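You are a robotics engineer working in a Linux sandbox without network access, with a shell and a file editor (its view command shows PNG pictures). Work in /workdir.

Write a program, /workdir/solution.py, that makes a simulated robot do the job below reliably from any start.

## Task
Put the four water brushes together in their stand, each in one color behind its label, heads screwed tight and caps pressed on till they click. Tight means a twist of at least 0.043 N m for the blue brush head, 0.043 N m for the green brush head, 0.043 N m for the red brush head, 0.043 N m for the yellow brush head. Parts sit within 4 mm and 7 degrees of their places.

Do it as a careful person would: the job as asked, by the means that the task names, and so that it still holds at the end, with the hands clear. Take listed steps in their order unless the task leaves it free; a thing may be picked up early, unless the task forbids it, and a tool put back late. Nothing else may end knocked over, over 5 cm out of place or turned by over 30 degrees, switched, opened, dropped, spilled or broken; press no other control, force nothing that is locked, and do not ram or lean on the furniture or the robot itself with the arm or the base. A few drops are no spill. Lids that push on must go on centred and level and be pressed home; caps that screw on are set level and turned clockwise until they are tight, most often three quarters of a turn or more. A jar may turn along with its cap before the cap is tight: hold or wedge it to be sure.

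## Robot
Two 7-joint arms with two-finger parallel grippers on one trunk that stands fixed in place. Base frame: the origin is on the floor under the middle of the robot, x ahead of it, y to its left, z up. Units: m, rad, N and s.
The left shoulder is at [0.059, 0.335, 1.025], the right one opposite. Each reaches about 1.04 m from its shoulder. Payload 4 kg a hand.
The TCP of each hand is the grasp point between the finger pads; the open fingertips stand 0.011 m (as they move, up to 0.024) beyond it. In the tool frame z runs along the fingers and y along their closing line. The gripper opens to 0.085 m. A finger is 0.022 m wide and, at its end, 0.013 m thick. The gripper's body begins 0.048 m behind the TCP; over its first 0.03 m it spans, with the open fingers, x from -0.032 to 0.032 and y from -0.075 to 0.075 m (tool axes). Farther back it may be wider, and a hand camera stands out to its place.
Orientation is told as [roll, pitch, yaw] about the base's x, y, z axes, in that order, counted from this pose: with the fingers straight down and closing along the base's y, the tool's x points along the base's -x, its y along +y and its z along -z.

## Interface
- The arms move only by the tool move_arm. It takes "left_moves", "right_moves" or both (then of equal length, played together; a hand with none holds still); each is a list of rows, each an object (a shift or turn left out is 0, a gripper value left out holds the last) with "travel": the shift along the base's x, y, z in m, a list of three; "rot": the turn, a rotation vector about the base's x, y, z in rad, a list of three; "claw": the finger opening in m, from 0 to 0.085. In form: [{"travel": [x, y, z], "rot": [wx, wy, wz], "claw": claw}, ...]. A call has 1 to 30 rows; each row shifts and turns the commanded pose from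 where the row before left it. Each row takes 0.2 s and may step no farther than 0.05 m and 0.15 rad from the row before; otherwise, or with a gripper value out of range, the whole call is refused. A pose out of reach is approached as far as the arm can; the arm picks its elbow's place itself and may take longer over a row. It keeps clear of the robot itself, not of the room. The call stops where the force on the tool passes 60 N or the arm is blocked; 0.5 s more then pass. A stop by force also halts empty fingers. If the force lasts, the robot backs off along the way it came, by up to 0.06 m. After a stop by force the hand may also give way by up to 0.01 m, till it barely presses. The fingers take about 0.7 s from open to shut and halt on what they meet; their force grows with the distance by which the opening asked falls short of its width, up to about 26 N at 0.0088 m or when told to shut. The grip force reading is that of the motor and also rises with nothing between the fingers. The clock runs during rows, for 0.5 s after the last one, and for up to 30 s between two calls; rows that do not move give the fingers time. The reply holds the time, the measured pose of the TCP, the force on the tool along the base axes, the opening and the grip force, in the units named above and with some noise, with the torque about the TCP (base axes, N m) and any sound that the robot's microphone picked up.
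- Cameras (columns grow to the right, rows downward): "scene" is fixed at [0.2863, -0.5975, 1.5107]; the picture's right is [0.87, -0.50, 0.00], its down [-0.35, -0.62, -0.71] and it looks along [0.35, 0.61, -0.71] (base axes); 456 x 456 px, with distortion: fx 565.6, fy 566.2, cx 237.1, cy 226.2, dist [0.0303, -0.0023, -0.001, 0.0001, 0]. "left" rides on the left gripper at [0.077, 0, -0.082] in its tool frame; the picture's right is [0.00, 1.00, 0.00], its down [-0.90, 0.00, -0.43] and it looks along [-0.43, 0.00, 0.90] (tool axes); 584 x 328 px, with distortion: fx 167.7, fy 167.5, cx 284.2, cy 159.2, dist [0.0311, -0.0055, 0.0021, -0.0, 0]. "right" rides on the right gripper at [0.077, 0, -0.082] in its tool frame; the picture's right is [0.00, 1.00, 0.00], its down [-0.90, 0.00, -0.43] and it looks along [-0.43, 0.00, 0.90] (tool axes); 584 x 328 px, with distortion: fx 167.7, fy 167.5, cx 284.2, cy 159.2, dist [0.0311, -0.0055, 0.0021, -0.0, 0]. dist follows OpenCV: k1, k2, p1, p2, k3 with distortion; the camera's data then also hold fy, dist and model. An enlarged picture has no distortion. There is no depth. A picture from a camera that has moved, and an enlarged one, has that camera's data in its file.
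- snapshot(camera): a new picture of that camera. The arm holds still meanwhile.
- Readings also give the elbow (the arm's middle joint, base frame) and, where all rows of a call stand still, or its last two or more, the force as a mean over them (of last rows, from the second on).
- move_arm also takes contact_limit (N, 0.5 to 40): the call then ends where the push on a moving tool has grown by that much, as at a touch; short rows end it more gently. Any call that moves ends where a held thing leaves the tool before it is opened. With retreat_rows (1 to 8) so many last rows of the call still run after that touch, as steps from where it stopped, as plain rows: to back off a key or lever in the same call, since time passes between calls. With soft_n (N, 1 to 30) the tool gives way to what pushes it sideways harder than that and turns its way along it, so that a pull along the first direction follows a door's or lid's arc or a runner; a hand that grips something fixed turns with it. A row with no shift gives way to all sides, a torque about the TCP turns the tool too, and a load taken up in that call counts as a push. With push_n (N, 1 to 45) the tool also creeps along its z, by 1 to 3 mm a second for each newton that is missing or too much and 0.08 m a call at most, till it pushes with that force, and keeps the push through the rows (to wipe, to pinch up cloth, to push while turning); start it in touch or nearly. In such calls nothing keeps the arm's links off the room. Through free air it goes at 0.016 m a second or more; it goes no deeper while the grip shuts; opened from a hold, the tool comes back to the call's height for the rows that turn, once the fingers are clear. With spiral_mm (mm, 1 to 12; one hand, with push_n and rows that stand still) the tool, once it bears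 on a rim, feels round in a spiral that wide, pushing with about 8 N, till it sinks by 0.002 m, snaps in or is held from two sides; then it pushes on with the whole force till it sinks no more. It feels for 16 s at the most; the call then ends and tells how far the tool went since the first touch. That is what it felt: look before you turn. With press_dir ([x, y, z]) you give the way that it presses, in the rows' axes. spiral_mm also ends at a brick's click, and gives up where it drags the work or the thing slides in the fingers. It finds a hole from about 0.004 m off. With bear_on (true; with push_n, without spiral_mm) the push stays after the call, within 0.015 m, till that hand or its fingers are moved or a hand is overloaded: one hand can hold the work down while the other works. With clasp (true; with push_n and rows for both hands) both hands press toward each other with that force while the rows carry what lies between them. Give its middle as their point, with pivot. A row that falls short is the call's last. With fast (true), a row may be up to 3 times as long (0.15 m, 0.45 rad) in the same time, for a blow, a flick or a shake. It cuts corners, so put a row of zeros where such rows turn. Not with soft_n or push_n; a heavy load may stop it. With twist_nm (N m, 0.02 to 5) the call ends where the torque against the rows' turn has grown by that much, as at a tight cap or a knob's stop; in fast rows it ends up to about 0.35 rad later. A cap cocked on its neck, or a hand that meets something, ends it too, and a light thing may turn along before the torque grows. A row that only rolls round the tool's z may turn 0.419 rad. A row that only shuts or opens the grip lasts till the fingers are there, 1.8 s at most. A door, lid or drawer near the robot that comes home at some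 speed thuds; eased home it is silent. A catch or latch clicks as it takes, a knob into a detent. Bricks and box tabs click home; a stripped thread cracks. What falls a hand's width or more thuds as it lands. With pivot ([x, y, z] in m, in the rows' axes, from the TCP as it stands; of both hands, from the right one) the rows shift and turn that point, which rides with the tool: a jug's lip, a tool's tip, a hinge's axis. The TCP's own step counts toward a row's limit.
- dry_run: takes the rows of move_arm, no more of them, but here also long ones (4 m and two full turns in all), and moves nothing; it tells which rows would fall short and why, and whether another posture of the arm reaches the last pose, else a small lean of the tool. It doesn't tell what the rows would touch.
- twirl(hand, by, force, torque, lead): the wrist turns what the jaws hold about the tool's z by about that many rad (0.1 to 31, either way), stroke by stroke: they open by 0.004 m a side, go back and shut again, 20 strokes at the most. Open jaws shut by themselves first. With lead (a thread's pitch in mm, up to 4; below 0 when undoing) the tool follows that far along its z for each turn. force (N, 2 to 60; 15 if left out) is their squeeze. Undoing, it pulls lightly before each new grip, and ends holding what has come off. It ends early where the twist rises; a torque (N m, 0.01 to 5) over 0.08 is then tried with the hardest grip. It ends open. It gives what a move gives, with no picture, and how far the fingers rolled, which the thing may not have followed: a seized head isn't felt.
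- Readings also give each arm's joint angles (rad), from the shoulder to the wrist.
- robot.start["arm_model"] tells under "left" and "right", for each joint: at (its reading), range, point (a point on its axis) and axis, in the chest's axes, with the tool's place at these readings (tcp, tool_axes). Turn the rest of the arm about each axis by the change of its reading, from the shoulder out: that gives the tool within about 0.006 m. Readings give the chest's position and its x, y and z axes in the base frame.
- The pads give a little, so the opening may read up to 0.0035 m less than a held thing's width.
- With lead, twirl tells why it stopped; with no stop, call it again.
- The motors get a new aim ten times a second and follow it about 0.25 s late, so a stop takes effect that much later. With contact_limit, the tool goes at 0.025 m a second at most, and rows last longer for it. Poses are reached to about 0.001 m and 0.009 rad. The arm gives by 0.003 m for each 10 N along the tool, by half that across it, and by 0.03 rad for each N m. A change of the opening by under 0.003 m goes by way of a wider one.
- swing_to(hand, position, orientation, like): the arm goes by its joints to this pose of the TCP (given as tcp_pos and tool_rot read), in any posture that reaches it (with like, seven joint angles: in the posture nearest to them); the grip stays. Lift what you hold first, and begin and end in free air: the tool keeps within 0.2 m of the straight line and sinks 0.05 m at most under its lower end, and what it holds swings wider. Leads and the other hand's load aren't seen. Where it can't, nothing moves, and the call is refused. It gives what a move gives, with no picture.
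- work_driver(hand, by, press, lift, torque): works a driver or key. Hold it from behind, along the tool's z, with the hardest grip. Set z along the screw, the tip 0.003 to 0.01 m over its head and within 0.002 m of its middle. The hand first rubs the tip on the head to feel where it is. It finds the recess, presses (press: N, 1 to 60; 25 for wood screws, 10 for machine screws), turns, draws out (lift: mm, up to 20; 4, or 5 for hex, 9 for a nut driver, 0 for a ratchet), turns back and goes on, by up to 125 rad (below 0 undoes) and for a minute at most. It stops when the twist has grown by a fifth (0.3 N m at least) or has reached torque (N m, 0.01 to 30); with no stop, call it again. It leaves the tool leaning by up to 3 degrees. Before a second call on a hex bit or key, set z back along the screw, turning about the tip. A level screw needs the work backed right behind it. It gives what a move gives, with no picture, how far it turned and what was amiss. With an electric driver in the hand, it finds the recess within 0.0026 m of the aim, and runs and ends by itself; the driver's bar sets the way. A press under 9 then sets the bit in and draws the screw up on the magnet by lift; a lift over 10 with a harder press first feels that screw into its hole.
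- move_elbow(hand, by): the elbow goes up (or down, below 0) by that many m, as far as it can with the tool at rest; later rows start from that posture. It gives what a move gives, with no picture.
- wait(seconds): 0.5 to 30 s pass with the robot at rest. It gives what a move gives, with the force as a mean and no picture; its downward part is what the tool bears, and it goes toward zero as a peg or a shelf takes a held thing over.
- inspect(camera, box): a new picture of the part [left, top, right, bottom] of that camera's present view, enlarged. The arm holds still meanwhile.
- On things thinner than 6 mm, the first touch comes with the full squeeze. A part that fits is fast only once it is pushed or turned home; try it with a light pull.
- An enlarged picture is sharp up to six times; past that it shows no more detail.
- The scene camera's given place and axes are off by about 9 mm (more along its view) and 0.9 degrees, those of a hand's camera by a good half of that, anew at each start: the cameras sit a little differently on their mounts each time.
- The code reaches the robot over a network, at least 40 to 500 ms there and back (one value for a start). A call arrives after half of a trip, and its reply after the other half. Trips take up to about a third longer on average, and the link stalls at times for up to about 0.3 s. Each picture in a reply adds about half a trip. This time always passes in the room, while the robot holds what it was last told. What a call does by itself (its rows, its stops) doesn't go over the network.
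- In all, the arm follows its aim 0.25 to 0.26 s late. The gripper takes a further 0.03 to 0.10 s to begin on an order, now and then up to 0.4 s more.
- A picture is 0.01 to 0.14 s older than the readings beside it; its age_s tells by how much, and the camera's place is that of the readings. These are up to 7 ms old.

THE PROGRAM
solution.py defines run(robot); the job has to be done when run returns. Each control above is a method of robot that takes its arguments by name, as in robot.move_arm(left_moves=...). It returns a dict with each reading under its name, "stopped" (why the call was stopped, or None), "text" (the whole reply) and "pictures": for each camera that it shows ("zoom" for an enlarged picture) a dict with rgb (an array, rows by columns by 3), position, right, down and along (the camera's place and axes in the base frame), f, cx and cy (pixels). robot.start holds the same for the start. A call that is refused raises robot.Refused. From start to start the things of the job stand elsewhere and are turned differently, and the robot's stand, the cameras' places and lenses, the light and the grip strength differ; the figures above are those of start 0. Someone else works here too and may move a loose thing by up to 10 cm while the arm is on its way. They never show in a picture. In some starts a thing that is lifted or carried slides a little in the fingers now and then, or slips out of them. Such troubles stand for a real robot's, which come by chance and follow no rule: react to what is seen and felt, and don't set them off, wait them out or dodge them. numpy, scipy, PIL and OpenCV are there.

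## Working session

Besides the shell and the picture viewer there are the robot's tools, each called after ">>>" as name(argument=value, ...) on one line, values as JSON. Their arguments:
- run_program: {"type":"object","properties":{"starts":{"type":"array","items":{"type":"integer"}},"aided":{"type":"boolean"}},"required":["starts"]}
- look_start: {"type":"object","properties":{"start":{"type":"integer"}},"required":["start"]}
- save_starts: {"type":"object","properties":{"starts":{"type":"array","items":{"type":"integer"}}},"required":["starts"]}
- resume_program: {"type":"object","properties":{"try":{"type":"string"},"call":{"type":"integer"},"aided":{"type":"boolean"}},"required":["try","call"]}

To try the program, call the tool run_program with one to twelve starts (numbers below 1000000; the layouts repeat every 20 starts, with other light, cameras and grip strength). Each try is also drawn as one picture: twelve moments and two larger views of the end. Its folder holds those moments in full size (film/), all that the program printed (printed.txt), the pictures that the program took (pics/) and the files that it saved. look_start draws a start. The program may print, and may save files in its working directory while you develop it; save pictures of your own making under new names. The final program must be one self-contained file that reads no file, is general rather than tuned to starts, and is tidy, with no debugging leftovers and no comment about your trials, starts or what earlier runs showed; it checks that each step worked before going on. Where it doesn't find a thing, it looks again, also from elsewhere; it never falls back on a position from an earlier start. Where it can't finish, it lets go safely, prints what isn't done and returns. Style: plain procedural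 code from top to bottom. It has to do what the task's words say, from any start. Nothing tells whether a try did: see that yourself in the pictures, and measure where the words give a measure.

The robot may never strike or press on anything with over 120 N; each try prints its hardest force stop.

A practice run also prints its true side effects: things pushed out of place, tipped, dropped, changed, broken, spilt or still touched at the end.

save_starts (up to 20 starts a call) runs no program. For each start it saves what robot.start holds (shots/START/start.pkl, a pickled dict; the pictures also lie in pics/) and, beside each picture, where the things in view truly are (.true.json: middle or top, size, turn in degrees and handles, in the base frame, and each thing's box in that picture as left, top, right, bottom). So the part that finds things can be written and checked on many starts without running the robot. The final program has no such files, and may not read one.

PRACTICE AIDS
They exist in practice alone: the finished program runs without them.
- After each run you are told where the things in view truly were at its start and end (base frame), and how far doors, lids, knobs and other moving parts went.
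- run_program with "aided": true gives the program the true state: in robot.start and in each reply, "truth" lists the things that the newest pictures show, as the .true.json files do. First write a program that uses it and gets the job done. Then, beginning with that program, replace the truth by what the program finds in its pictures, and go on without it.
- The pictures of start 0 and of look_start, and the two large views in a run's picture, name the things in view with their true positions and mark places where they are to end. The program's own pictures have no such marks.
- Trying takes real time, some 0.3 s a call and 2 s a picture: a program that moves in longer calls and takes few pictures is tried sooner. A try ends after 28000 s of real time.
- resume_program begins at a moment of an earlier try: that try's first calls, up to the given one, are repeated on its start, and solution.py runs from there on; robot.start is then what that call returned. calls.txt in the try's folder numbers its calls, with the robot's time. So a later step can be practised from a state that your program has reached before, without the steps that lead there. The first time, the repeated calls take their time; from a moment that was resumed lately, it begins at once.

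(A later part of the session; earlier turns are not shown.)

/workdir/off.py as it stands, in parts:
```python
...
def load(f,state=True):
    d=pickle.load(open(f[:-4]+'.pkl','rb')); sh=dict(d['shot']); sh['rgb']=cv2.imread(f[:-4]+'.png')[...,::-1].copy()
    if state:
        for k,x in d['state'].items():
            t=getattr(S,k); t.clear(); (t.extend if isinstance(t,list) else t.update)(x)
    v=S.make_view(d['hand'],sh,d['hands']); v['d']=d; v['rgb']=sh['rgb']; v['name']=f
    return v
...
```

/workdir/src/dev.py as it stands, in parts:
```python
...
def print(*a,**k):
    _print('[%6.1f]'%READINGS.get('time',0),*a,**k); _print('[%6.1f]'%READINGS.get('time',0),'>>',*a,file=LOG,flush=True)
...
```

```bash
cd /workdir && cat src/c_vision.py
```

```text
# ---------------------------------------------------------------- pictures

def camera_pose(hand, tool):
    mount = MOUNT[hand]
    nominal = compose(tool, (CAMERA_PLACE, CAMERA_AXES))
    return compose(nominal, (mount[:3], Rotation.from_rotvec(mount[3:6]).as_matrix()))


def eye(view, mount=None):
    mount = MOUNT[view["hand"]] if mount is None else mount
    return compose(view["told"], (mount[:3], Rotation.from_rotvec(mount[3:6]).as_matrix()))


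def project(view, points, mount=None):
    mount = MOUNT[view["hand"]] if mount is None else mount
    local = place(inverse(eye(view, mount)), points)
    return view["centre"] + view["f"] * (1 + mount[6]) * local[..., :2] / np.maximum(local[..., 2:], 0.004)


def on_level(view, pixel, height):
    """Where the ray through a pixel meets the level plane at this height."""
    origin, axes = eye(view)
    ray = axes @ np.append((pixel - view["centre"]) / (view["f"] * (1 + MOUNT[view["hand"]][6])), 1)
    return origin + ray * (height - origin[2]) / min(ray[2], -1e-3)


def pixels_per_metre(view, point):
    return view["f"] / max(place(inverse(eye(view)), point)[2], 0.02)


def make_view(hand, shot, hands):
    axes = np.column_stack([shot["right"], shot["down"], shot["along"]])
    smooth = cv2.GaussianBlur(shot["rgb"].astype(np.float32), (0, 0), 0.8)
    hue, saturation, value = cv2.split(cv2.cvtColor(smooth, cv2.COLOR_RGB2HSV))
    vivid = np.clip((saturation * value - 3) / 4, 0, 1)
    paint = {colour: vivid * np.clip((spread - abs(wrap(hue - middle))) / 5 + 0.5, 0, 1)
             * np.clip((saturation - least) / 0.12 + 0.5, 0, 1)
             for colour, (middle, spread, least) in COLOURS.items()}
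    return {"hand": hand, "told": (np.array(shot["position"]), Rotation.from_matrix(axes).as_matrix()),
            "f": shot["f"], "centre": np.array([shot["cx"], shot["cy"]]), "smooth": smooth, "paint": paint,
            "wood": (abs(hue - 24) < 20) & (saturation > 0.3), "glare": value > 245, "hands": hands}


def picture(hand, points, margin):
    """An enlarged picture of these points and a margin around them."""
    lens = ROBOT["link"].start["pictures"][hand]
    size = np.array(lens["rgb"].shape[1::-1])
    around = np.reshape(points, (-1, 1, 3)) + margin * np.vstack([np.eye(3), -np.eye(3)])
    local = place(inverse(camera_pose(hand, tool_pose(hand))), around.reshape(-1, 3))
    pixels = np.clip([lens["cx"], lens["cy"]] + lens["f"] * local[:, :2] / np.maximum(local[:, 2:], 0.02), 0, size)
    half = size * max((np.ptp(pixels, axis=0) / size).max(), 1 / 5.8) / 2
    middle = np.clip((pixels.min(axis=0) + pixels.max(axis=0)) / 2, half, size - half)
    box = [int(round(edge)) for edge in (*(middle - half), *(middle + half))]
    hands = np.vstack([place(tool_pose(h), box_corners(hand_boxes(READINGS[h + "_width"])[:7])) for h in SIDE])
    return make_view(hand, call("inspect", camera=hand, box=box)["pictures"]["zoom"], hands)


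def look(hand, point, bearing, elevation, distance, others=None, leeway=30):
    """Brings the hand's camera to about this bearing, elevation and distance from the point."""
    boxes = bulk(hand)
    balls = np.vstack([obstacles()] + [hand_balls(pose) for pose in others or [tool_pose(OTHER[hand])]])
    start = tool_pose(hand)
    wound = winding(hand, start)
    rotations = np.array([attitude(yaw, tilt) for yaw in range(0, 360, 15) for tilt in range(-50, 61, 10)])
    options = []
    for aside, higher, farther in itertools.product(np.linspace(-leeway, leeway, 5), (0, 12, 24), (0, 0.04, 0.08)):
        outward = direction(bearing + aside, elevation + higher)
        sight = -outward @ rotations @ CAMERA_AXES
        across, down = (sight[:, :2] / np.maximum(sight[:, 2:], 0.01)).T
        for k in np.flatnonzero((abs(across) < 0.7) & (down > -0.65) & (down < -0.1)):
            pose = (point + (distance + farther) * outward - rotations[k] @ CAMERA_PLACE, rotations[k])
            if pose[0][2] + lowest(pose[1], boxes) > SCENE["table"] + 0.05 and in_reach(hand, pose):
                cost = (abs(aside) / leeway + higher / 14 + farther / 0.05 + across[k] ** 2 + (down[k] + 0.3) ** 2
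                        + abs(winding(hand, pose) - wound) / 200 + degrees_between(-UP, pose[1][:, 2]) / 100)
                options.append((cost, pose))
    options.sort(key=lambda option: option[0])
    clear = (pose for _, pose in options if clearance(pose, boxes, balls) > 0.022)
    if not any(travel(hand, pose) for pose in itertools.islice(clear, 12)):
        raise Setback(f"the {hand} camera finds no place to look from")


# ---------------------------------------------------------------- fitting outlines

def sample(image, pixels):
    pixels = np.asarray(pixels, np.float32)
    grid = pixels.reshape(-1, 1, 2) if pixels.ndim == 2 else pixels
    values = cv2.remap(image, grid[..., 0], grid[..., 1], cv2.INTER_LINEAR, borderMode=cv2.BORDER_REPLICATE)
    return values[:, 0] if pixels.ndim == 2 else values


def fill(mask, pixels, value):
    hull = cv2.convexHull(np.clip(pixels, -3000, 3000).astype(np.float32))
    cv2.fillConvexPoly(mask, np.round(hull * 16).astype(np.int32), value, shift=4)


def draw(view, pieces, pixels):
    """An image of the body: 1 where its colour shows, 2 where another piece does, 3 where a hand hides it."""
    origin = eye(view)[0]
    mask = np.zeros(view["glare"].shape, np.uint8)
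    ranges = [np.linalg.norm(points.mean(axis=0) - origin) for _, points in pieces]
    for k in np.argsort(ranges)[::-1]:
        fill(mask, pixels[k], 1 if pieces[k][0] else 2)
    for corners in view["hands"]:
        ahead = place(inverse(eye(view)), corners)[:, 2].min() > 0.01
        if ahead and np.linalg.norm(corners.mean(axis=0) - origin) < np.mean(ranges) + 0.004:
            fill(mask, project(view, corners), 3)
    mask[:3], mask[-3:], mask[:, :3], mask[:, -3:] = 3, 3, 3, 3
    return mask


def mask_at(mask, pixels):
    columns, rows = np.clip(np.round(pixels).astype(int), 0, np.array(mask.shape[::-1]) - 1).T
    return mask[rows, columns]


def outline(mask, pixels, wanted=1):
    """Spots on the visible outline, as a matrix that blends the corners, with outward normals."""
    corners = np.vstack(pixels)
    blends, normals, first = [], [], 0
    for piece in pixels:
        hull = first + cv2.convexHull(piece.astype(np.float32), returnPoints=False)[:, 0]
        first += len(piece)
        edges = corners[np.roll(hull, -1)] - corners[hull]
        lengths = np.linalg.norm(edges, axis=1) + 1e-9
        along = np.arange(0, lengths.sum(), max(2.5, lengths.sum() / 150))
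        k = np.searchsorted(np.cumsum(lengths)[:-1], along, side="right")
        share = 1 - (np.cumsum(lengths)[k] - along) / lengths[k]
        blend = np.zeros((len(k), len(corners)))
        blend[np.arange(len(k)), hull[k]] = 1 - share
        blend[np.arange(len(k)), np.roll(hull, -1)[k]] += share
        blends.append(blend)
        normals.append(edges[k][:, ::-1] * [1, -1] / lengths[k, None])
    blends, normals = np.vstack(blends), np.vstack(normals)
    ahead, behind = (mask_at(mask, blends @ corners + step * normals) for step in (1.8, -1.8))
    kept = ((ahead == wanted) != (behind == wanted)) & (ahead != 3) & (behind != 3)
    return blends[kept], (normals * np.where(behind == wanted, 1, -1)[:, None])[kept]


def find_edges(view, colour, spots, normals, scale, reach):
    """How far along each normal the colour's edge lies, in pixels, and how sure that is."""
    inner, outer = int(max(2, 1.8 * MM * scale)), int(max(2, MM * scale))
    reach = max(reach * scale, 0.6)
    half = int(2.5 * reach) + inner + 3
    steps = np.arange(-half, half + 1)
    probes = spots[:, None] + steps[:, None] * normals[:, None]
    slope = np.linalg.norm(np.gradient(sample(view["smooth"], probes), axis=1), axis=2)
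    before, after = np.roll(slope, 1, axis=1), np.roll(slope, -1, axis=1)
    weight = (slope >= before) * (slope > after) * slope ** 2 / (slope ** 2 + 12)
    if colour:
        paint = sample(view["paint"][colour], probes)
        inside = np.roll(uniform_filter1d(paint, inner, axis=1), (inner + 1) // 2, axis=1)
        outside = np.roll(uniform_filter1d(paint, outer, axis=1), -(outer // 2 + 2), axis=1)
        weight *= np.clip(2.5 * inside - 0.2, 0, 1) * (1 - outside) ** 2
    found = steps + np.clip(0.5 * (after - before) / (2 * slope - before - after + 1e-6), -0.5, 0.5)
    weight *= np.exp(-0.5 * (found / reach) ** 2) * (abs(steps) < half - inner)
    total = weight.sum(axis=1) + 1e-9
    return (weight * found).sum(axis=1) / total, total / (total + 0.2)


def fit(jobs, arrange, count, reach):
    """Fits unknowns, each of standard deviation 1, so that bodies cover their colour in the views.

    A job is (view, colour, pieces); arrange(unknowns) gives the bodies' pose and the camera's mount.
    """
    def pixels_at(unknowns):
        pose, mount = arrange(unknowns)
        return [[project(view, place(pose, points), mount) for _, points in pieces] for view, _, pieces in jobs]

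    unknowns = np.zeros(count)
    for reach in np.geomspace(reach, 0.18 * MM, 4 + int(2.5 * np.log2(reach / (0.18 * MM)))):
        pose = arrange(unknowns)[0]
        now = pixels_at(unknowns)
        nudged = [pixels_at(unknowns + 0.01 * step) for step in np.eye(count)]
        stiffness, pull = np.eye(count), -unknowns
        for k, (view, colour, pieces) in enumerate(jobs):
            pieces = [(coloured, place(pose, points)) for coloured, points in pieces]
            blends, normals = outline(draw(view, pieces, now[k]), now[k])
            if len(blends) < 5:
                continue
            corners, scale = np.vstack(now[k]), pixels_per_metre(view, pieces[0][1].mean(axis=0))
            offsets, weights = find_edges(view, colour, blends @ corners, normals, scale, reach)
            slopes = np.column_stack([(blends @ (np.vstack(other[k]) - corners) * normals).sum(axis=1) / 0.01
                                      for other in nudged])
            weights *= min(1, 25 / len(weights)) / (0.3 ** 2 + (0.3 * reach * scale) ** 2)
            stiffness = stiffness + slopes.T @ (weights[:, None] * slopes)
            pull = pull + slopes.T @ (weights * offsets)
        unknowns = unknowns + np.linalg.solve(stiffness, pull)
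    return arrange(unknowns)


def fit_pose(jobs, pose, shifts, turns, reach, pivot=None):
    """Fits a pose that is uncertain by these shifts (m) and these turns (degrees) about the pivot."""
    pivot = pose[0] if pivot is None else pivot
    shifts, turns = np.reshape(shifts, (-1, 3)), np.reshape(turns, (-1, 3))

    def arrange(unknowns):
        spin = turn(unknowns[len(shifts):] @ turns, 1)
        return (pivot + unknowns[:len(shifts)] @ shifts + spin @ (pose[0] - pivot), spin @ pose[1]), None

    return fit(jobs, arrange, len(shifts) + len(turns), reach)[0]


def agreement(view, colour, pieces, pose, wanted=1):
    """From 0 to 1: how well the picture shows this body at this pose."""
    pieces = [(coloured, place(pose, points)) for coloured, points in pieces]
    pixels = [project(view, points) for _, points in pieces]
    mask = draw(view, pieces, pixels)
    mask[view["glare"] & (mask == 1) & (view["paint"][colour] < 0.5)] = 3
    blends, normals = outline(mask, pixels, wanted)
    if len(blends) < 10 or not (mask == wanted).any():
        return 0.0
    scale = pixels_per_metre(view, pieces[0][1].mean(axis=0))
    sure = find_edges(view, colour if wanted == 1 else None, blends @ np.vstack(pixels), normals, scale, 0.3 * MM)[1]
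    share = view["paint"][colour][mask == wanted].mean()
    return min(1, 1.25 * sure.mean()) * (share if wanted == 1 else 1 - share)


def blobs(view, colour, height, thinnest):
    """Patches of a colour as (middle, area, long axis, length), laid onto the level plane at this height."""
    shape = np.array(view["glare"].shape[::-1])
    size = int(np.clip(thinnest * pixels_per_metre(view, on_level(view, shape / 2, height)), 1, 15))
    mask = cv2.morphologyEx((view["paint"][colour] > 0.5).astype(np.uint8), cv2.MORPH_OPEN,
                            cv2.getStructuringElement(cv2.MORPH_ELLIPSE, (size, size)))
    found = []
    for contour in cv2.findContours(mask, cv2.RETR_EXTERNAL, cv2.CHAIN_APPROX_SIMPLE)[0]:
        if cv2.contourArea(contour) > 15:
            hull = np.array([on_level(view, pixel, height)[:2] for pixel in cv2.convexHull(contour)[:, 0]])
            middle, sides, angle = cv2.minAreaRect(hull.astype(np.float32))
            found.append((np.array([*middle, height]), cv2.contourArea(hull.astype(np.float32)),
                          direction(angle + 90 * (sides[1] > sides[0])), max(sides)))
    return found


# ---------------------------------------------------------------- the stand and the cameras

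def stand_agreement(view):
    """The mean agreement of the two labels that show best."""
    return np.mean(sorted(agreement(view, c, label_body(c), SCENE["stand"]) for c in COLOURS)[-2:])


def fit_stand(view, reach):
    jobs = [(view, colour, label_body(colour)) for colour in COLOURS]
    SCENE["stand"] = fit_pose(jobs, SCENE["stand"], reach * np.eye(3)[:2], 4 * UP, reach)


def spot_stand(view):
    """Looks for the row of four labels with the wooden top behind it, and reads their order."""
    height = SCENE["table"] + STAND_SIZE[2]
    marks = [(colour, middle) for colour in COLOURS for middle, _, _, length in blobs(view, colour, height, 4 * MM)
             if 0.025 < length < 0.07]
    patch = np.array([(x, LABEL_Y + y, 0) for x in np.linspace(-0.02, 0.02, 5) for y in (-0.002, 0.002)])
    top = np.array([(x, y, 0) for x in np.linspace(-0.115, 0.115, 12) for y in (-0.005, 0.025, 0.04)])
    orders = [tuple(SCENE["slots"])] if "slots" in SCENE else list(itertools.permutations(COLOURS))
    best = (3.1, None, None)
    for (first, a), (second, b) in itertools.permutations(marks, 2):
        for i, j in itertools.combinations(range(4), 2):
            if first == second or abs(np.linalg.norm(b - a) / (SLOTS[j] - SLOTS[i]) - 1) > 0.15:
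                continue
            rotation = turn(UP, azimuth(b - a))
            pose = ((a + b) / 2 - rotation @ [(SLOTS[i] + SLOTS[j]) / 2, LABEL_Y, 0], rotation)
            labels = [project(view, place(pose, patch + [slot, 0, 0])) for slot in SLOTS]
            shown = {colour: [sample(view["paint"][colour], label).mean() for label in labels] for colour in COLOURS}
            wood = mask_at(view["wood"], project(view, place(pose, top))).mean()
            for order in orders:
                score = sum(shown[colour][k] for k, colour in enumerate(order)) + wood
                if score > best[0]:
                    best = (score, pose, order)
    if best[1] is not None:
        SCENE["stand"], SCENE["slots"] = best[1], dict(zip(best[2], SLOTS))
    return best[1] is not None


def find_stand(hand):
    """Looks down on the table from one place after another until the stand shows."""
    for x, y in ((0.5, 0), (0.56, 0.08), (0.42, -0.05), (0.52, 0.25), (0.52, -0.25)):
        position = np.array([x, y + 0.05 * SIDE[hand], SCENE["table"] + 0.32])
        if travel(hand, (position, attitude(10 * SIDE[hand], 15))):
            area = [(x + ahead, y + aside, SCENE["table"]) for ahead in (-0.08, 0.24) for aside in (-0.2, 0.2)]
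            if spot_stand(picture(hand, area, 0.0)):
                return
    raise Setback("the stand is not to be seen")


def calibration_views(hand):
    views, skews = [], []
    for yaw, tilt, distance in ((20, 35, 0.2), (100, -22, 0.22), (170, -35, 0.19), (180, 0, 0.25), (265, 45, 0.19)):
        rotation = attitude(yaw * SIDE[hand], tilt)
        labels = place(SCENE["stand"], [(slot, LABEL_Y, 0) for slot in SLOTS])
        sight = rotation @ CAMERA_AXES @ [0, -0.33, 0.94]
        position = labels.mean(axis=0) - distance * sight - rotation @ CAMERA_PLACE
        position[2] = max(position[2], SCENE["table"] + 0.09 - lowest(rotation, bulk(hand)))
        if travel(hand, drawn_into_reach(hand, (position, rotation))):
            call("wait", seconds=0.5)
            views.append(picture(hand, labels, 0.035))
            skews.append(place(tool_pose(hand), CAMERA_PLACE) - views[-1]["told"][0])
    return views, skews


def calibrate(hand):
    """Finds how the camera sits on its hand from views of the labels from several sides."""
    for _ in range(3):
        views, skews = calibration_views(hand)
        stand = SCENE["stand"]

        def arrange(unknowns):
            pose = (stand[0] + unknowns[:3] * [0.01, 0.01, 0.005], turn(UP, 3 * unknowns[3]) @ stand[1])
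            return pose, unknowns[4:] * [0.005, 0.005, 0.005, 0.008, 0.008, 0.008, 0.006]

        jobs = [(view, colour, label_body(colour)) for view in views for colour in COLOURS]
        SCENE["stand"], MOUNT[hand] = fit(jobs, arrange, 11, 9 * MM)
        if len(views) >= 4 and min(stand_agreement(view) for view in views) > 0.5:
            SKEW[hand] = SKEW[hand] + np.mean(skews, axis=0)
            SCENE["table"] = SCENE["stand"][0][2] - STAND_SIZE[2]
            return
        MOUNT[hand] = np.zeros(7)
        find_stand(hand)
    raise Setback(f"the {hand} camera could not be calibrated")
```

```bash
cd /workdir && cat src/dev.py src/z_collect.py off.py mont.py
```

```text
# ======================= dev harness (not in the final program)
import pickle, time, traceback, copy
np.set_printoptions(precision=4,suppress=True,linewidth=220)
TRUTH={}; DEV={'n':0,'calls':0}; LOG=open('log.txt','w')
_print=print
def print(*a,**k):
    _print('[%6.1f]'%READINGS.get('time',0),*a,**k); _print('[%6.1f]'%READINGS.get('time',0),'>>',*a,file=LOG,flush=True)
def log(*a): _print('[%6.1f]'%READINGS.get('time',0),*a,file=LOG,flush=True)
_call=call
def call(control,**kw):
    r=_call(control,**kw); DEV['calls']+=1
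    for t in r.get('truth',[]) or []: TRUTH[t['name']]=t
    h='left' if 'left_moves' in kw or kw.get('hand')=='left' else 'right' if 'right_moves' in kw or kw.get('hand')=='right' else DEV.get('h','right')
    DEV['h']=h
    extra=[l for l in r.get('text','').split('\n') if not l.startswith(('left_','right_','chest','time','stopped in')) and 'joints allow' not in l]
    opts={k:(np.round(v,4).tolist() if k=='pivot' else v) for k,v in kw.items() if not k.endswith('_moves')}
    who=[f.name for f in traceback.extract_stack()[:-1] if f.name not in('call','play','move_to','move_by','<genexpr>')][-2:]
    if control in('dry_run','inspect'):
        if control=='inspect' or 'fall short' in r['text']: log(DEV['calls'],control,who,h,opts,str(extra)[:400] if control=='dry_run' else '')
    else:
        p,R=tool_pose(h)
        log(DEV['calls'],control,who,h,len(kw.get(h+'_moves',[])),opts,'p',p,'yaw %.0f tilt %.0f'%(yaw_of(R),np.degrees(np.arcsin(-R[2,0]))),'F',r[h+'_wrist_force'],'M',r[h+'_wrist_torque'],'w',r[h+'_width'],'j',np.round(r[h+'_joint angles'],1).tolist(),('STOP '+r['stopped'][:150]) if r['stopped'] else '',str(extra)[:300] if extra else '')
    return r
_make_view=make_view
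def make_view(hand,shot,hands):
    v=_make_view(hand,shot,hands); DEV['n']+=1; v['id']=DEV['n']
    who=[f.name for f in traceback.extract_stack()[:-1] if f.name not in('picture','<genexpr>','<listcomp>')][-1]
    name='v%03d_%s_%s'%(DEV['n'],who,hand); log('   VIEW',name)
    d=dict(hand=hand,shot={k:x for k,x in shot.items() if k!='rgb'},hands=hands,truth=dict(TRUTH),tools={h:tool_pose(h) for h in SIDE},
           state=dict(MOUNT=MOUNT,SKEW=SKEW,SCENE=SCENE,LOOSE=LOOSE,BUILT=BUILT,LOAD=LOAD),time=READINGS['time'],calls=DEV['calls'])
    pickle.dump(d,open(name+'.pkl','wb')); cv2.imwrite(name+'.png',shot['rgb'][...,::-1])
    return v
_run=run
def run(robot):
    for t in robot.start.get('truth',[]) or []: TRUTH[t['name']]=t
    try: _run(robot)
    finally: log('cpu',time.process_time())

def begin(robot):
    ROBOT["link"] = robot
    READINGS.update(robot.start)
    SCENE.clear(); LOOSE.clear()
    SCENE["table"] = 0.76
    BUILT.update(dict.fromkeys(COLOURS, 0))
    for hand in SIDE:
        shoulder = robot.start["arm_model"][hand]["point"][1]
        ROBOT[hand + " shoulder"] = robot.start["chest position"] + shoulder @ np.array(robot.start["chest axes"])
        MOUNT[hand], SKEW[hand], LOAD[hand] = np.zeros(7), np.zeros(3), None

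def run(robot):
    begin(robot)
    park('right')
    find_stand('left')
    for hand in SIDE:
        try:
            global stand_agreement
            old=stand_agreement; stand_agreement=lambda v:(print('agree',round(old(v),2)),1)[1]
            calibrate(hand); stand_agreement=old
        except Setback as e: print('SETBACK',e)
        print(hand,'mount',1000*MOUNT[hand],'skew',1000*SKEW[hand],'stand',SCENE['stand'][0],azimuth(SCENE['stand'][1][:,0]))
        c=np.array([SCENE['stand'][0][0]-.01,SCENE['stand'][0][1]+.3*SIDE[hand],.77])
        look(hand,c,180,62,.3)
        picture(hand,[c+[a,b,0] for a in(-.16,.16) for b in(-.2,.2)],0)
        if hand=='left': park(hand)
import sys,pickle,glob,numpy as np,cv2,os,copy
sys.path.insert(0,'/workdir')
import solution as S
from scipy.spatial.transform import Rotation as Rot
np.set_printoptions(precision=3,suppress=True,linewidth=220)
def load(f,state=True):
    d=pickle.load(open(f[:-4]+'.pkl','rb')); sh=dict(d['shot']); sh['rgb']=cv2.imread(f[:-4]+'.png')[...,::-1].copy()
    if state:
        for k,x in d['state'].items():
            t=getattr(S,k); t.clear(); (t.extend if isinstance(t,list) else t.update)(x)
    v=S.make_view(d['hand'],sh,d['hands']); v['d']=d; v['rgb']=sh['rgb']; v['name']=f
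    return v
def overlay(v,items,gamma=.7,scale=1):
    im=(255*(v['rgb']/255.)**gamma).astype(np.uint8); im=cv2.resize(im,None,fx=scale,fy=scale,interpolation=cv2.INTER_CUBIC)
    for pieces,pose,col in items:
        P=[(c,S.place(pose,p)) for c,p in pieces]; px=[S.project(v,p) for _,p in P]; m=S.draw(v,P,px)
        for w in (1,2):
            b,n=S.outline(m,px,w)
            for q in b@np.vstack(px):
                x,y=((q+.5)*scale-.5).round().astype(int); im[y:y+1,x:x+1]=col
    return im
def save(ims,cols,f='/workdir/v/a.png'):
    H=max(i.shape[0] for i in ims); W=max(i.shape[1] for i in ims); M=np.zeros((H*((len(ims)+cols-1)//cols),W*cols,3),np.uint8)
    for k,i in enumerate(ims): M[k//cols*H:k//cols*H+i.shape[0],k%cols*W:k%cols*W+i.shape[1]]=i
    cv2.imwrite(f,M[...,::-1])
import cv2,sys,numpy as np
out=sys.argv[1]; cols=int(sys.argv[2]); sc=float(sys.argv[3]); fs=sys.argv[4:]
ims=[cv2.resize(cv2.imread(f),None,fx=sc,fy=sc,interpolation=cv2.INTER_CUBIC if sc>1 else cv2.INTER_AREA) for f in fs]
H=max(i.shape[0] for i in ims); W=max(i.shape[1] for i in ims)
rows=(len(ims)+cols-1)//cols
M=np.zeros((H*rows,W*cols,3),np.uint8)
for k,(i,f) in enumerate(zip(ims,fs)):
    i=i.copy(); cv2.putText(i,'/'.join(f.split('/')[-3:])[-40:],(3,12),0,.4,(255,255,255),1)
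    M[k//cols*H:k//cols*H+i.shape[0],k%cols*W:k%cols*W+i.shape[1]]=i
cv2.imwrite(out,M)
```

View /workdir/start0/pics/000_scene.png

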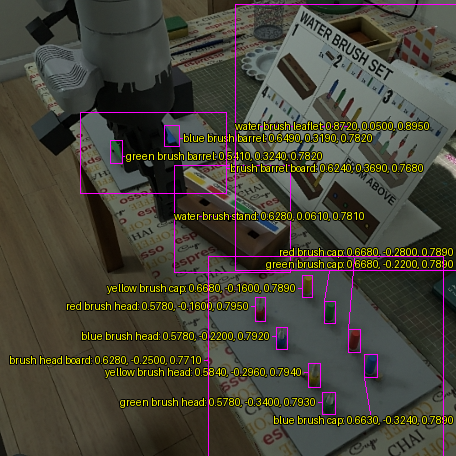

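```bash
cd /workdir && ls runs runs/012_start4 runs/012_start4/* | head -120; python -c "
import json
d=json.load(open('shots/4/pics/000_scene.true.json'))
print(json.dumps(d)[:3500])
"; cat xlib.py e.py
```

```text
runs/012_start4/calls.txt
runs/012_start4/film.png
runs/012_start4/log.txt
runs/012_start4/printed.txt
runs/012_start4/solution.py
runs/012_start4/v001_find_stand_left.pkl
runs/012_start4/v001_find_stand_left.png
runs/012_start4/v002_calibration_views_left.pkl
runs/012_start4/v002_calibration_views_left.png
runs/012_start4/v003_calibration_views_left.pkl
runs/012_start4/v003_calibration_views_left.png
runs/012_start4/v004_calibration_views_left.pkl
runs/012_start4/v004_calibration_views_left.png
runs/012_start4/v005_calibration_views_left.pkl
runs/012_start4/v005_calibration_views_left.png
runs/012_start4/v006_calibration_views_left.pkl
runs/012_start4/v006_calibration_views_left.png
runs/012_start4/v007_run_left.pkl
runs/012_start4/v007_run_left.png
runs/012_start4/v008_calibration_views_right.pkl
runs/012_start4/v008_calibration_views_right.png
runs/012_start4/v009_calibration_views_right.pkl
runs/012_start4/v009_calibration_views_right.png
runs/012_start4/v010_calibration_views_right.pkl
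runs/012_start4/v010_calibration_views_right.png
runs/012_start4/v011_calibration_views_right.pkl
runs/012_start4/v011_calibration_views_right.png
runs/012_start4/v012_calibration_views_right.pkl
runs/012_start4/v012_calibration_views_right.png

runs:
002_start1
003_start4
004_start4
005_start4
006_start4
007_start4
008_start4
009_start4
010_start4
011_start4
012_start4
012_start5
012_start7

runs/012_start4:
calls.txt
film
film.png
log.txt
pics
printed.txt
solution.py
v001_find_stand_left.pkl
v001_find_stand_left.png
v002_calibration_views_left.pkl
v002_calibration_views_left.png
v003_calibration_views_left.pkl
v003_calibration_views_left.png
v004_calibration_views_left.pkl
v004_calibration_views_left.png
v005_calibration_views_left.pkl
v005_calibration_views_left.png
v006_calibration_views_left.pkl
v006_calibration_views_left.png
v007_run_left.pkl
v007_run_left.png
v008_calibration_views_right.pkl
v008_calibration_views_right.png
v009_calibration_views_right.pkl
v009_calibration_views_right.png
v010_calibration_views_right.pkl
v010_calibration_views_right.png
v011_calibration_views_right.pkl
v011_calibration_views_right.png
v012_calibration_views_right.pkl
v012_calibration_views_right.png

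runs/012_start4/film:
00_0s.png
01_6s.png
02_12s.png
03_12s.png
04_20s.png
05_25s.png
06_34s.png
07_41s.png
08_47s.png
09_47s.png
10_53s.png
11_55s.png

runs/012_start4/pics:
000_left.json
000_left.png
000_right.json
000_right.png
000_scene.json
000_scene.png
005_zoom.json
005_zoom.png
010_zoom.json
010_zoom.png
015_zoom.json
015_zoom.png
019_zoom.json
019_zoom.png
024_zoom.json
024_zoom.png
029_zoom.json
029_zoom.png
032_zoom.json
032_zoom.png
039_zoom.json
039_zoom.png
044_zoom.json
044_zoom.png
049_zoom.json
049_zoom.png
053_zoom.json
{"time_s": 0.0, "things": [{"name": "water brush stand", "centre": [0.567, 0.012, 0.781], "size": [0.25, 0.1, 0.042], "yaw": -86.0, "tilt": 0, "foot_top_z": [0.76, 0.802], "box": [181, 243, 274, 311]}, {"name": "blue brush barrel", "centre": [0.605, 0.251, 0.782], "size": [0.018, 0.013, 0.09], "yaw": 0.0, "tilt": 90, "foot_top_z": [0.776, 0.789], "box": [131, 304, 165, 329]}, {"name": "green brush barrel", "centre": [0.497, 0.251, 0.782], "size": [0.018, 0.013, 0.09], "yaw": 0.0, "tilt": 90, "foot_top_z": [0.776, 0.789], "box": [183, 317, 215, 344]}, {"name": "red brush barrel", "centre": [0.659, 0.361, 0.782], "size": [0.018, 0.013, 0.09], "yaw": 0.0, "tilt": 90, "foot_top_z": [0.776, 0.789], "box": [64, 323, 104, 350]}, {"name": "yellow brush barrel", "centre": [0.551, 0.361, 0.782], "size": [0.018, 0.013, 0.09], "yaw": 0.0, "tilt": 90, "foot_top_z": [0.776, 0.789], "box": [116, 337, 155, 367]}, {"name": "blue brush head", "centre": [0.528, -0.27, 0.792], "size": [0.016, 0.016, 0.048], "yaw": -90.0, "tilt": 0, "foot_top_z": [0.768, 0.816], "box": [296, 225, 302, 243]}, {"name": "blue brush cap", "centre": [0.63, -0.384, 0.789], "size": [0.014, 0.014, 0.042], "yaw": -57.0, "tilt": 0, "foot_top_z": [0.768, 0.81], "box": [278, 207, 283, 223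]}, {"name": "green brush head", "centre": [0.528, -0.39, 0.793], "size": [0.016, 0.016, 0.051], "yaw": -90.0, "tilt": 0, "foot_top_z": [0.768, 0.819], "box": [316, 210, 320, 229]}, {"name": "green brush cap", "centre": [0.629, -0.258, 0.789], "size": [0.014, 0.014, 0.042], "yaw": -44.0, "tilt": 0, "foot_top_z": [0.768, 0.81], "box": [257, 220, 263, 238]}, {"name": "red brush head", "centre": [0.528, -0.21, 0.795], "size": [0.016, 0.016, 0.054], "yaw": -90.0, "tilt": 0, "foot_top_z": [0.768, 0.822], "box": [286, 229, 293, 250]}, {"name": "red brush cap", "centre": [0.618, -0.33, 0.789], "size": [0.014, 0.014, 0.042], "yaw": -90.0, "tilt": 0, "foot_top_z": [0.768, 0.81], "box": [273, 213, 279, 230]}, {"name": "yellow brush head", "centre": [0.515, -0.334, 0.794], "size": [0.016, 0.016, 0.053], "yaw": 29.0, "tilt": 0, "foot_top_z": [0.768, 0.821], "box": [311, 215, 317, 235]}, {"name": "yellow brush cap", "centre": [0.618, -0.21, 0.789], "size": [0.014, 0.014, 0.042], "yaw": -90.0, "tilt": 0, "foot_top_z": [0.768, 0.81], "box": [253, 226, 259, 245]}, {"name": "brush head board", "centre": [0.578, -0.3, 0.771], "size": [0.28, 0.235, 0.022], "yaw": -90.0, "tilt": 0, "foot_top_z": [0.76, 0.782], "box": [218, 214, 348, 265]}, {"name": "brush barrel board", "centre": [0.578, 0.3, 0.768], "size": [0.28, 0.235, 0.016], "yaw": -90.0, "tilt": 0, "foot_top_z": [0.76, 0.776], "box": [37, 294, 243, 403]}, {"name": "water brush leaflet", "centre": [0.822, 0.0, 0.895], "size": [0.42, 0.193, 0.265], "yaw": -90.0, "tilt": 0, "foot_top_z": [0.762, 1.027], "box": [38, 129, 217, 303]}]}
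import numpy as np, cv2, pickle
from scipy.spatial.transform import Rotation as Rot
np.set_printoptions(precision=4,suppress=True,linewidth=200)
R0=np.diag([-1.,1,-1])
G={}
def init(robot):
    G['robot']=robot; G['r']=robot.start; G['pics']={}; G['T']={}; upd(robot.start)
def upd(r):
    if 'left_tcp_pos' in r: G['r']=r
    for t in r.get('truth',[]) or []: G['T'][t['name']]=t
    return r
def pose(h):
    r=G['r']; return np.array(r[h+'_tcp_pos']), Rot.from_euler('xyz',r[h+'_tool_rot']).as_matrix()@R0
def rz(a): return Rot.from_euler('z',a,degrees=True).as_matrix()
def ry(a): return Rot.from_euler('y',a,degrees=True).as_matrix()
def ori(yaw,tilt): return rz(yaw)@ry(-tilt)@R0
def brief(r,h):
    extra=[l for l in r["text"].split("\n") if not l.startswith(("left_","right_","chest","time","stopped in")) and 'joints allow' not in l]
    return f"t={r.get('time')} {h} p={r.get(h+'_tcp_pos')} r={r.get(h+'_tool_rot')} F={r.get(h+'_wrist_force')} M={r.get(h+'_wrist_torque')} w={r.get(h+'_width')} g={r.get(h+'_finger_force')} stop={(r['stopped'] or '')[:110]} {extra}"
def mv(h,rows,tag='',quiet=False,**kw):
    r=upd(G['robot'].move_arm(**{h+'_moves':rows},**kw))
    if not quiet: print(tag,brief(r,h))
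    return r
def rows_to(p0,Q,p,R,step=.045,turn=.14):
    d=np.array(p)-p0; w=Rot.from_matrix(R@Q.T).as_rotvec()
    n=int(max(1,np.ceil(np.linalg.norm(d)/step),np.ceil(np.linalg.norm(w)/turn)))
    return [{'travel':(d/n).tolist(),'rot':(w/n).tolist()} for _ in range(n)]
def go(h,p,R=None,claw=None,step=.045,tag='go',quiet=False,**kw):
    p0,Q=pose(h)
    if R is None: R=Q
    rows=rows_to(p0,Q,p,R,step)
    if claw is not None: rows[0]['claw']=claw
    for i in range(0,len(rows),30): r=mv(h,rows[i:i+30],tag,quiet,**kw)
    return r
def err(h,p,R):
    p0,Q=pose(h); return 1000*(p0-p), 1000*Rot.from_matrix(Q@R.T).as_rotvec()
def fine(h,p,R,n=3):
    for k in range(n):
        e,w=err(h,p,R)
        if np.linalg.norm(e)<.25 and np.linalg.norm(w)<5: break
        go(h,p,R,quiet=True)
    print('  fine',k,*err(h,p,R))
def shot(name,cam,box=None):
    r=upd(G['robot'].snapshot(camera=cam) if box is None else G['robot'].inspect(camera=cam,box=[int(round(b)) for b in box]))
    v=list(r['pictures'].values())[0]
    cv2.imwrite(name+'.png',v['rgb'][:,:,::-1])
    v=dict(v); v['cam']=cam; v['poses']={h:pose(h) for h in('left','right')}; v['truth']=dict(G['T']); G['pics'][name]=v
    pickle.dump(v,open(name+'.pkl','wb'))
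    return v
def zoom(name,h,P,half=.03):
    p,R=pose(h); c=p+R@np.array([.077,0,-.082]); C=R@np.array([[0,1,0],[-.9024,0,-.431],[-.431,0,.9024]]).T
    q=C.T@(np.array(P)-c); u=284+168*q[0]/q[2]; v=159+168*q[1]/q[2]; hh=max(28,168*half/q[2]); hw=hh*584/328
    u=np.clip(u,hw,584-hw); v=np.clip(v,hh,328-hh)
    return shot(name,h,[u-hw,v-hh,u+hw,v+hh])
def tr(n): return np.array(G['T'][n]['centre'])
YT={'left':[0.,0.],'right':[0.,0.]}
def go2(h,p,yaw,tilt,claw=None,tag='go2',step=.04,**kw):
    p0,Q=pose(h); y0,t0=YT[h]; p=np.array(p)
    n=int(max(1,np.ceil(np.linalg.norm(p-p0)/step),np.ceil(np.radians(np.hypot(yaw-y0,tilt-t0))/.125)))
    rows=[]
    for k in range(1,n+1):
        R=ori(y0+(yaw-y0)*k/n,t0+(tilt-t0)*k/n)
        rows.append({'travel':((p-p0)/n).tolist(),'rot':Rot.from_matrix(R@Q.T).as_rotvec().tolist()}); Q=R
    if claw is not None: rows[0]['claw']=claw
    for i in range(0,len(rows),30): r=mv(h,rows[i:i+30],tag,**kw)
    YT[h]=[yaw,tilt]; print('     err',*err(h,p,R),r[h+'_joint angles'])
    return r
def claw(h,w,tag='claw'): return mv(h,[{'claw':w}],tag)
def show(*names):
    for n in names:
        t=G['T'][n]; print('   TRUE',n,t['centre'],t['yaw'],t['tilt'],t['foot_top_z'],{k:v for k,v in t.items() if k not in('name','centre','yaw','tilt','foot_top_z','size','box')})
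def szoom(name,P,half=.06):
    v=G['robot'].start['pictures']['scene'] if 'scene' in G['robot'].start['pictures'] else None
    d=np.array(P)-v['position']; z=d@v['along']; u=v['cx']+v['f']*(d@v['right'])/z; w=v['cy']+v['f']*(d@v['down'])/z; r=max(38,v['f']*half/z)
    return shot(name,'scene',[u-r,w-r,u+r,w+r])
HOLE={'yellow':np.array([.5805,-.0777,.802]),'red':np.array([.5765,-.0178,.802]),'green':np.array([.5726,.0422,.802]),'blue':np.array([.5687,.1022,.802])}
UP=np.array([0,0,1.])
def meanM(h,n=6):
    M=[]; F=[]
    for k in range(n):
        r=upd(G['robot'].wait(seconds=.5)); M.append(r[h+'_wrist_torque']); F.append(r[h+'_mean force'])
    return np.mean(M,0),np.mean(F,0)
def settle(h,p,R,tol=.5,n=6):
    for k in range(n):
        e,w=err(h,p,R)
        if np.linalg.norm(e)<tol: break
        g=.7 if np.linalg.norm(e)>1.5 else .45
        mv(h,[{'travel':(-g*e/1000).tolist(),'rot':(-(.6 if np.linalg.norm(w)>9 else 0)*w/1000).tolist()}],quiet=True)
    print('   settle',k,*err(h,p,R))
def run(robot):
    init(robot)
    YT['left']=[90,0]; YT['right']=[-90,-10]; h='right'
    shot('s0','right')
    col='blue'; N=np.array([.5655,.1035,.862])
    go2('left',[.55,.24,.95],270,0,claw=.085)
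    go2('left',[.565,.20,.90],270,45)
    Hd=tr(col+' brush head'); Hd[2]=.768
    R=ori(-180,-22); gl=np.array([-.002,0,.014]); p=Hd+.0145*UP-R@gl
    go2(h,p+.09*UP,-180,-22,claw=.032)
    zoom('hover',h,Hd+.02*UP,.04)
    go2(h,p+.005*UP,-180,-22,step=.02); settle(h,p,R)
    claw(h,0)
    zoom('held',h,Hd+.02*UP,.03)
    p0,Q=pose(h); bl=Q.T@(Hd-p0); print('bl',bl)
    go2(h,p+.14*UP,-180,-22); show(col+' brush head')
    R=ori(-84,-22)
    go2(h,N+.04*UP-R@bl,-84,-22)
    zoom('over',h,N+.02*UP,.03)
    def bottom(): p0,Q=pose(h); return 1000*(p0+Q@bl-N)
    for off in ([.004,0],[0,.003],[-.0022,0],[0,-.0015],[.001,0]):
        q=N+[*off,0]
        go2(h,q+.004*UP-R@bl,-84,-22); settle(h,q+.002*UP-R@bl,R)
        print('OFF',off,bottom())
        r=mv(h,[{},{}],'push',push_n=4,press_dir=[0,0,-1]); print('   bottom',bottom())
        r=mv(h,[{},{},{}],'push',push_n=4,press_dir=[0,0,-1]); print('   bottom',bottom())
        zoom(f'off{off[0]}_{off[1]}','left',N,.025); show(col+' brush head',col+' brush barrel')
    C=N.copy()
    for k in range(13):
        p0,Q=pose(h); piv=Q@bl
        r=mv(h,[{'rot':[0,0,-.148],'travel':[0,0,-.00005]}]*13,'turn',pivot=piv.tolist(),twist_nm=.09,**({'push_n':2.5,'press_dir':[0,0,-1]} if k<3 else {}))
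        print('   bottom',bottom())
        zoom(f'st{k}','left',N,.025); show(col+' brush head',col+' brush barrel','water brush stand')
        if r['stopped']:
            print(meanM(h)); 
            if k>8: break
        p0,Q=pose(h); C[2]=(p0+Q@bl)[2]
        w=Rot.from_matrix(R@Q.T).as_rotvec(); n=int(np.ceil(np.linalg.norm(w)/.44))
        mv(h,[{'claw':.026}]+[{'rot':(w/n).tolist()}]*n,'back',pivot=(Q@bl).tolist(),fast=True); print('   bottom',bottom())
        settle(h,C-R@bl,R,tol=.8)
        claw(h,0)
```

```bash
cd /workdir && grep -h "move_arm\|dry_run" runs/012_start7/log.txt | cut -c1-330 | sed -e 's/F \[[^]]*\] M \[[^]]*\]//' | head -60; python - <<'E'
import pickle,numpy as np
np.set_printoptions(precision=3,suppress=True,linewidth=200)
d=pickle.load(open('shots/4/start.pkl','rb'))
for h in ('left','right'):
    m=d['arm_model'][h]
    for k in m: print(h,k,np.array(m[k]).tolist())
E
```

```text
[   0.0] 1 dry_run ['travel', 'passable'] right {} ['right hand would fall short: row 6, 7, 8, 9, 10, 11, 12, 13, 14, 15, 16 (row 6: joint 6, 7 at its end (1 is at the shoulder); short by 0.004 m and 0.279 rad; another posture of the arm reaches the last pose)']
[   2.7] 3 move_arm ['park', 'travel'] right 8 {'fast': True} p [ 0.4202 -0.3602  1.0199] yaw -120 tilt -0  w 0.0852 j [2.2, -0.3, 2.1, 1.8, 0.2, 1.2, 0.9]  
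[   4.3] 5 move_arm ['find_stand', 'travel'] left 4 {'fast': True} p [0.4991 0.0496 1.0802] yaw 10 tilt 15  w 0.0851 j [0.5, 0.4, -0.3, 1.3, 0.3, 1.3, 2.1]  
[   6.3] 8 move_arm ['calibration_views', 'travel'] left 5 {'fast': True} p [ 0.4214 -0.0395  0.9286] yaw 20 tilt 35  w 0.0851 j [1.3, 0.6, 0.3, 1.7, 0.6, 0.9, 1.3]  
[  10.2] 12 move_arm ['calibration_views', 'travel'] left 9 {'fast': True} p [0.424  0.0636 0.9083] yaw -260 tilt -22  w 0.0851 j [0.5, 0.4, 0.1, 2.0, -0.6, 0.7, 1.5]  
[  14.9] 16 move_arm ['calibration_views', 'travel'] left 6 {'fast': True} p [ 0.335  -0.0154  0.865 ] yaw -190 tilt -35  w 0.0851 j [1.6, 0.5, 0.5, 2.2, -2.0, -0.3, 1.1]  
[  18.6] 20 move_arm ['calibration_views', 'travel'] left 4 {'fast': True} p [ 0.3904 -0.0344  0.9683] yaw -180 tilt -0  w 0.0851 j [0.6, 0.5, -0.4, 1.5, -3.0, -1.2, 2.1]  
[  23.1] 24 move_arm ['calibration_views', 'travel'] left 8 {'fast': True} p [0.4443 0.0003 0.9165] yaw -95 tilt 45  w 0.0851 j [-0.4, 0.9, -1.2, 1.9, -2.9, -0.5, 1.0]  
[  29.1] 28 move_arm ['look', 'travel'] left 7 {'fast': True} p [0.2847 0.2298 0.9335] yaw -135 tilt -20  w 0.0851 j [-0.4, 0.2, -1.4, 2.3, -2.5, -1.0, 0.9]  
[  32.6] 31 move_arm ['park', 'travel'] left 8 {'fast': True} p [0.4195 0.3603 1.0185] yaw -240 tilt 0  w 0.0851 j [-0.9, 1.1, -2.1, 1.8, -2.1, -1.9, 3.1]  
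[  32.6] 32 dry_run ['travel', 'passable'] right {} ['right hand would fall short: row 7, 8, 9, 10, 11 (row 7: joint 1 at its end (1 is at the shoulder); short by 0.008 m and 0.035 rad; another posture of the arm reaches the last pose)']
[  32.6] 33 dry_run ['travel', 'passable'] right {} ['right hand would fall short: row 14, 15, 16, 17, 18, 19 (row 14: joint 1, 7 at its end (1 is at the shoulder); short by 0.01 m and 0.122 rad; another posture of the arm reaches the last pose)']
[  34.8] 35 move_arm ['calibration_views', 'travel'] right 6 {'fast': True} p [ 0.4211 -0.1361  0.9089] yaw -100 tilt -22  w 0.0852 j [2.5, -0.5, 2.1, 2.1, 0.3, 0.6, 0.8]  
[  35.9] 38 dry_run ['travel', 'passable'] right {} ['right hand would fall short: row 6, 7, 8 (row 6: joint 1 at its end (1 is at the shoulder); short by 0.021 m and 0.157 rad; another posture of the arm reaches the last pose)']
[  35.9] 39 dry_run ['travel', 'passable'] right {} ['right hand would fall short: row 9, 10, 11, 12, 13, 14, 15, 16, 17, 18, 19, 20 (row 9: joint 1 at its end (1 is at the shoulder); short by 0.002 m and 0.052 rad; another posture of the arm reaches the last pose)']
[  39.6] 41 move_arm ['calibration_views', 'travel'] right 7 {'fast': True} p [ 0.3915 -0.0367  0.968 ] yaw -180 tilt 0  w 0.0852 j [3.1, -0.7, 1.8, 1.7, 0.7, 1.4, -1.4]  
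[  43.4] 45 move_arm ['calibration_views', 'travel'] right 8 {'fast': True} p [ 0.4437 -0.0719  0.9181] yaw -265 tilt 45  w 0.0852 j [2.4, -0.9, 1.9, 2.0, 0.2, 0.6, -1.9]  
[  44.5] 48 dry_run ['travel', 'passable'] right {} ['right hand would fall short: row 7, 8, 9, 10, 11, 12, 13, 14, 15, 16, 17, 18, 19 (row 7: joint 1 at its end (1 is at the shoulder); short by 0.004 m and 0.105 rad; another posture of the arm reaches the last pose)']
[  44.5] 49 dry_run ['travel', 'passable'] right {} ['right hand would fall short: row 6, 7, 8, 9, 10, 11 (row 6: joint 1, 7 at its end (1 is at the shoulder); short by 0.005 m and 0.07 rad; another posture of the arm reaches the last pose)']
[  44.5] 50 dry_run ['travel', 'passable'] right {} ['right hand would fall short: row 7, 8, 9, 10, 11, 12, 13, 14, 15, 16, 17, 18, 19 (row 7: joint 1 at its end (1 is at the shoulder); short by 0.012 m and 0.262 rad; another posture of the arm reaches the last pose)']
[  44.5] 51 dry_run ['travel', 'passable'] right {} ['right hand would fall short: row 6, 7, 8, 9, 10, 11 (row 6: joint 1, 7 at its end (1 is at the shoulder); short by 0.021 m and 0.192 rad; another posture of the arm reaches the last pose)']
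[  44.5] 52 dry_run ['travel', 'passable'] right {} ['right hand would fall short: row 8, 9, 10, 11, 12, 13, 14, 15, 16, 17, 18, 19 (row 8: joint 1 at its end (1 is at the shoulder); short by 0.009 m and 0.244 rad; another posture of the arm reaches the last pose)']
[  44.5] 53 dry_run ['travel', 'passable'] right {} ['right hand would fall short: row 7, 8, 9, 10, 11 (row 7: joint 1, 7 at its end (1 is at the shoulder); short by 0.02 m and 0.227 rad; another posture of the arm reaches the last pose)']
[  44.5] 54 dry_run ['travel', 'passable'] right {} ['right hand would fall short: row 6, 7, 8, 9, 10, 11, 12, 13, 14, 15, 16, 17, 18, 19 (row 6: joint 1 at its end (1 is at the shoulder); short by 0.005 m and 0.07 rad; no clear posture reaches the last pose from here; it does with the tool turned by [0.244, -0.052, 0.07] rad ab
[  44.5] 55 dry_run ['travel', 'passable'] right {} ['right hand would fall short: row 5, 6, 7, 8, 9, 10, 11 (row 5: joint 1, 7 at its end (1 is at the shoulder); short by 0.017 m and 0.105 rad; no clear posture reaches the last pose from here; it does with the tool turned by [0.244, -0.052, 0.07] rad about the base axes)']
[  44.5] 56 dry_run ['travel', 'passable'] right {} ['right hand would fall short: row 9, 10 (row 9: joint 1, 6 at its end (1 is at the shoulder); short by 0.014 m and 0.227 rad; another posture of the arm reaches the last pose)']
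[  44.5] 57 dry_run ['travel', 'passable'] right {} ['right hand would fall short: row 9, 10, 11 (row 9: joint 1, 7 at its end (1 is at the shoulder); short by 0.026 m and 0.192 rad; another posture of the arm reaches the last pose)']
[  48.9] 59 move_arm ['look', 'travel'] right 6 {'fast': True} p [ 0.3538 -0.272   0.9529] yaw 60 tilt 0  w 0.0852 j [2.3, -0.2, 2.0, 2.1, 0.2, 1.0, -2.5]  
left at [0.16528, 0.34872, -0.49271, 1.37811, 0.16336, 1.45508, 2.49024]
left range [[-3.05433, 3.05433], [-2.19911, 2.19911], [-3.05433, 3.05433], [0.03491, 2.53073], [-3.05433, 3.05433], [-2.04204, 2.04204], [-3.05433, 3.05433]]
left point [[0.06, 0.33, -0.1284], [0.0609, 0.3353, 0.0], [0.1328, 0.3298, 0.1977], [0.2, 0.3129, 0.3965], [0.3609, 0.1822, 0.3734], [0.4445, 0.1183, 0.3612], [0.4443, 0.1181, 0.1937]]
left axis [[0.0, 0.0, -1.0], [0.1645, 0.9864, 0.0], [0.337, -0.0562, 0.9398], [0.5835, 0.7959, -0.1616], [0.7898, -0.6024, -0.1155], [0.6065, 0.7951, -0.0001], [-0.0001, 0.0, -1.0]]
left slides [False, False, False, False, False, False, False]
left tcp [0.4443, 0.1181, 0.0517]
left tool_axes [[-1.0, 0.0003, 0.0001], [0.0003, 1.0, 0.0], [-0.0001, 0.0, -1.0]]
right at [-0.32306, 0.4667, -0.83531, 1.50412, 0.35081, 1.32662, 2.59722]
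right range [[-3.05433, 3.05433], [-2.19911, 2.19911], [-3.05433, 3.05433], [0.03491, 2.53073], [-3.05433, 3.05433], [-2.04204, 2.04204], [-3.05433, 3.05433]]
right point [[0.06, -0.33, -0.1284], [0.0583, -0.3351, 0.0], [0.146, -0.3712, 0.1879], [0.2331, -0.3958, 0.3779], [0.4035, -0.2857, 0.3297], [0.4914, -0.2324, 0.304], [0.4913, -0.2322, 0.1366]]
right axis [[0.0, 0.0, 1.0], [0.3174, 0.9483, 0.0], [-0.4266, 0.1428, -0.8931], [-0.415, 0.8464, 0.3336], [-0.8302, -0.5023, 0.2417], [-0.5177, 0.8556, 0.0001], [0.0, -0.0001, 1.0]]
right slides [False, False, False, False, False, False, False]
right tcp [0.4913, -0.2322, -0.0055]
right tool_axes [[-1.0, 0.0003, 0.0], [0.0003, 1.0, 0.0001], [0.0, 0.0001, -1.0]]
```

```bash
cd /workdir && python - <<'E'
import json,glob,numpy as np
for s in range(20):
    T={}
    for f in glob.glob(f'shots/{s}/pics/*.true.json'):
        for t in json.load(open(f))['things']: T[t['name']]=t
    st=T['water brush stand']; L=T.get('water brush leaflet'); hb=T.get('brush head board'); bb=T.get('brush barrel board')
    oth=[n for n in T if 'brush' not in n]
    print(s,'stand',st['centre'][:2],st['yaw'],'leaf rel',L and (np.round(np.array(L['centre'][:2])-st['centre'][:2],3).tolist(),L['yaw']),'hb',hb and np.round(np.array(hb['centre'][:2])-st['centre'][:2],3).tolist(),hb and hb['yaw'],oth)
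E
python mont.py v/a.png 4 0.75 shots/{1,3,5,7,9,11,13,15,16,17,18,19}/pics/000_scene.png
```

```text
0 stand [0.628, 0.061] 107.0 leaf rel ([0.244, -0.011], -90.0) hb [0.0, -0.311] -90.0 []
1 stand [0.625, -0.061] -95.0 leaf rel ([0.197, 0.011], -90.0) hb [-0.053, -0.301] -90.0 []
2 stand [0.556, 0.04] -93.0 leaf rel None hb [0.023, -0.3] -90.0 ['watercolour set lid']
3 stand [0.555, 0.009] -83.0 leaf rel ([0.217, -0.009], -90.0) hb [-0.03, -0.3] -96.0 []
4 stand [0.567, 0.012] -86.0 leaf rel ([0.255, -0.012], -90.0) hb [0.011, -0.312] -90.0 []
5 stand [0.691, -0.005] -79.0 leaf rel None hb [-0.013, -0.295] -90.0 []
6 stand [0.581, -0.06] -91.0 leaf rel ([0.191, 0.01], -90.0) hb [-0.052, -0.291] -87.0 []
7 stand [0.466, -0.039] -94.0 leaf rel ([0.256, -0.011], -90.0) hb [0.012, -0.326] -93.0 []
8 stand [0.674, 0.001] -92.0 leaf rel None hb [0.004, -0.301] -90.0 []
9 stand [0.534, 0.044] -76.0 leaf rel None hb [-0.006, -0.294] -90.0 ['watercolour set lid']
10 stand [0.594, -0.013] -88.0 leaf rel ([0.228, 0.013], -90.0) hb [-0.016, -0.287] -90.0 []
11 stand [0.683, -0.002] -103.0 leaf rel None hb [-0.005, -0.298] -90.0 []
12 stand [0.56, -0.045] -98.0 leaf rel ([0.262, -0.005], -90.0) hb [0.011, -0.3] -89.0 []
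13 stand [0.567, 0.002] -89.0 leaf rel None hb [-0.04, -0.331] -92.0 ['watercolour set lid', 'pocket watercolour set']
14 stand [0.564, 0.009] -91.0 leaf rel None hb [0.015, -0.299] -91.0 []
15 stand [0.659, -0.004] -90.0 leaf rel None hb [-0.037, -0.292] -89.0 []
16 stand [0.612, -0.057] -87.0 leaf rel ([0.21, 0.007], -90.0) hb [-0.034, -0.293] -90.0 []
17 stand [0.597, 0.098] -76.0 leaf rel ([0.225, 0.002], -90.0) hb [-0.019, -0.298] -90.0 []
18 stand [0.559, -0.001] 111.0 leaf rel None hb [0.019, -0.299] -90.0 []
19 stand [0.513, -0.017] -92.0 leaf rel None hb [-0.042, -0.309] -84.0 ['empty half pan', 'watercolour set lid']
```

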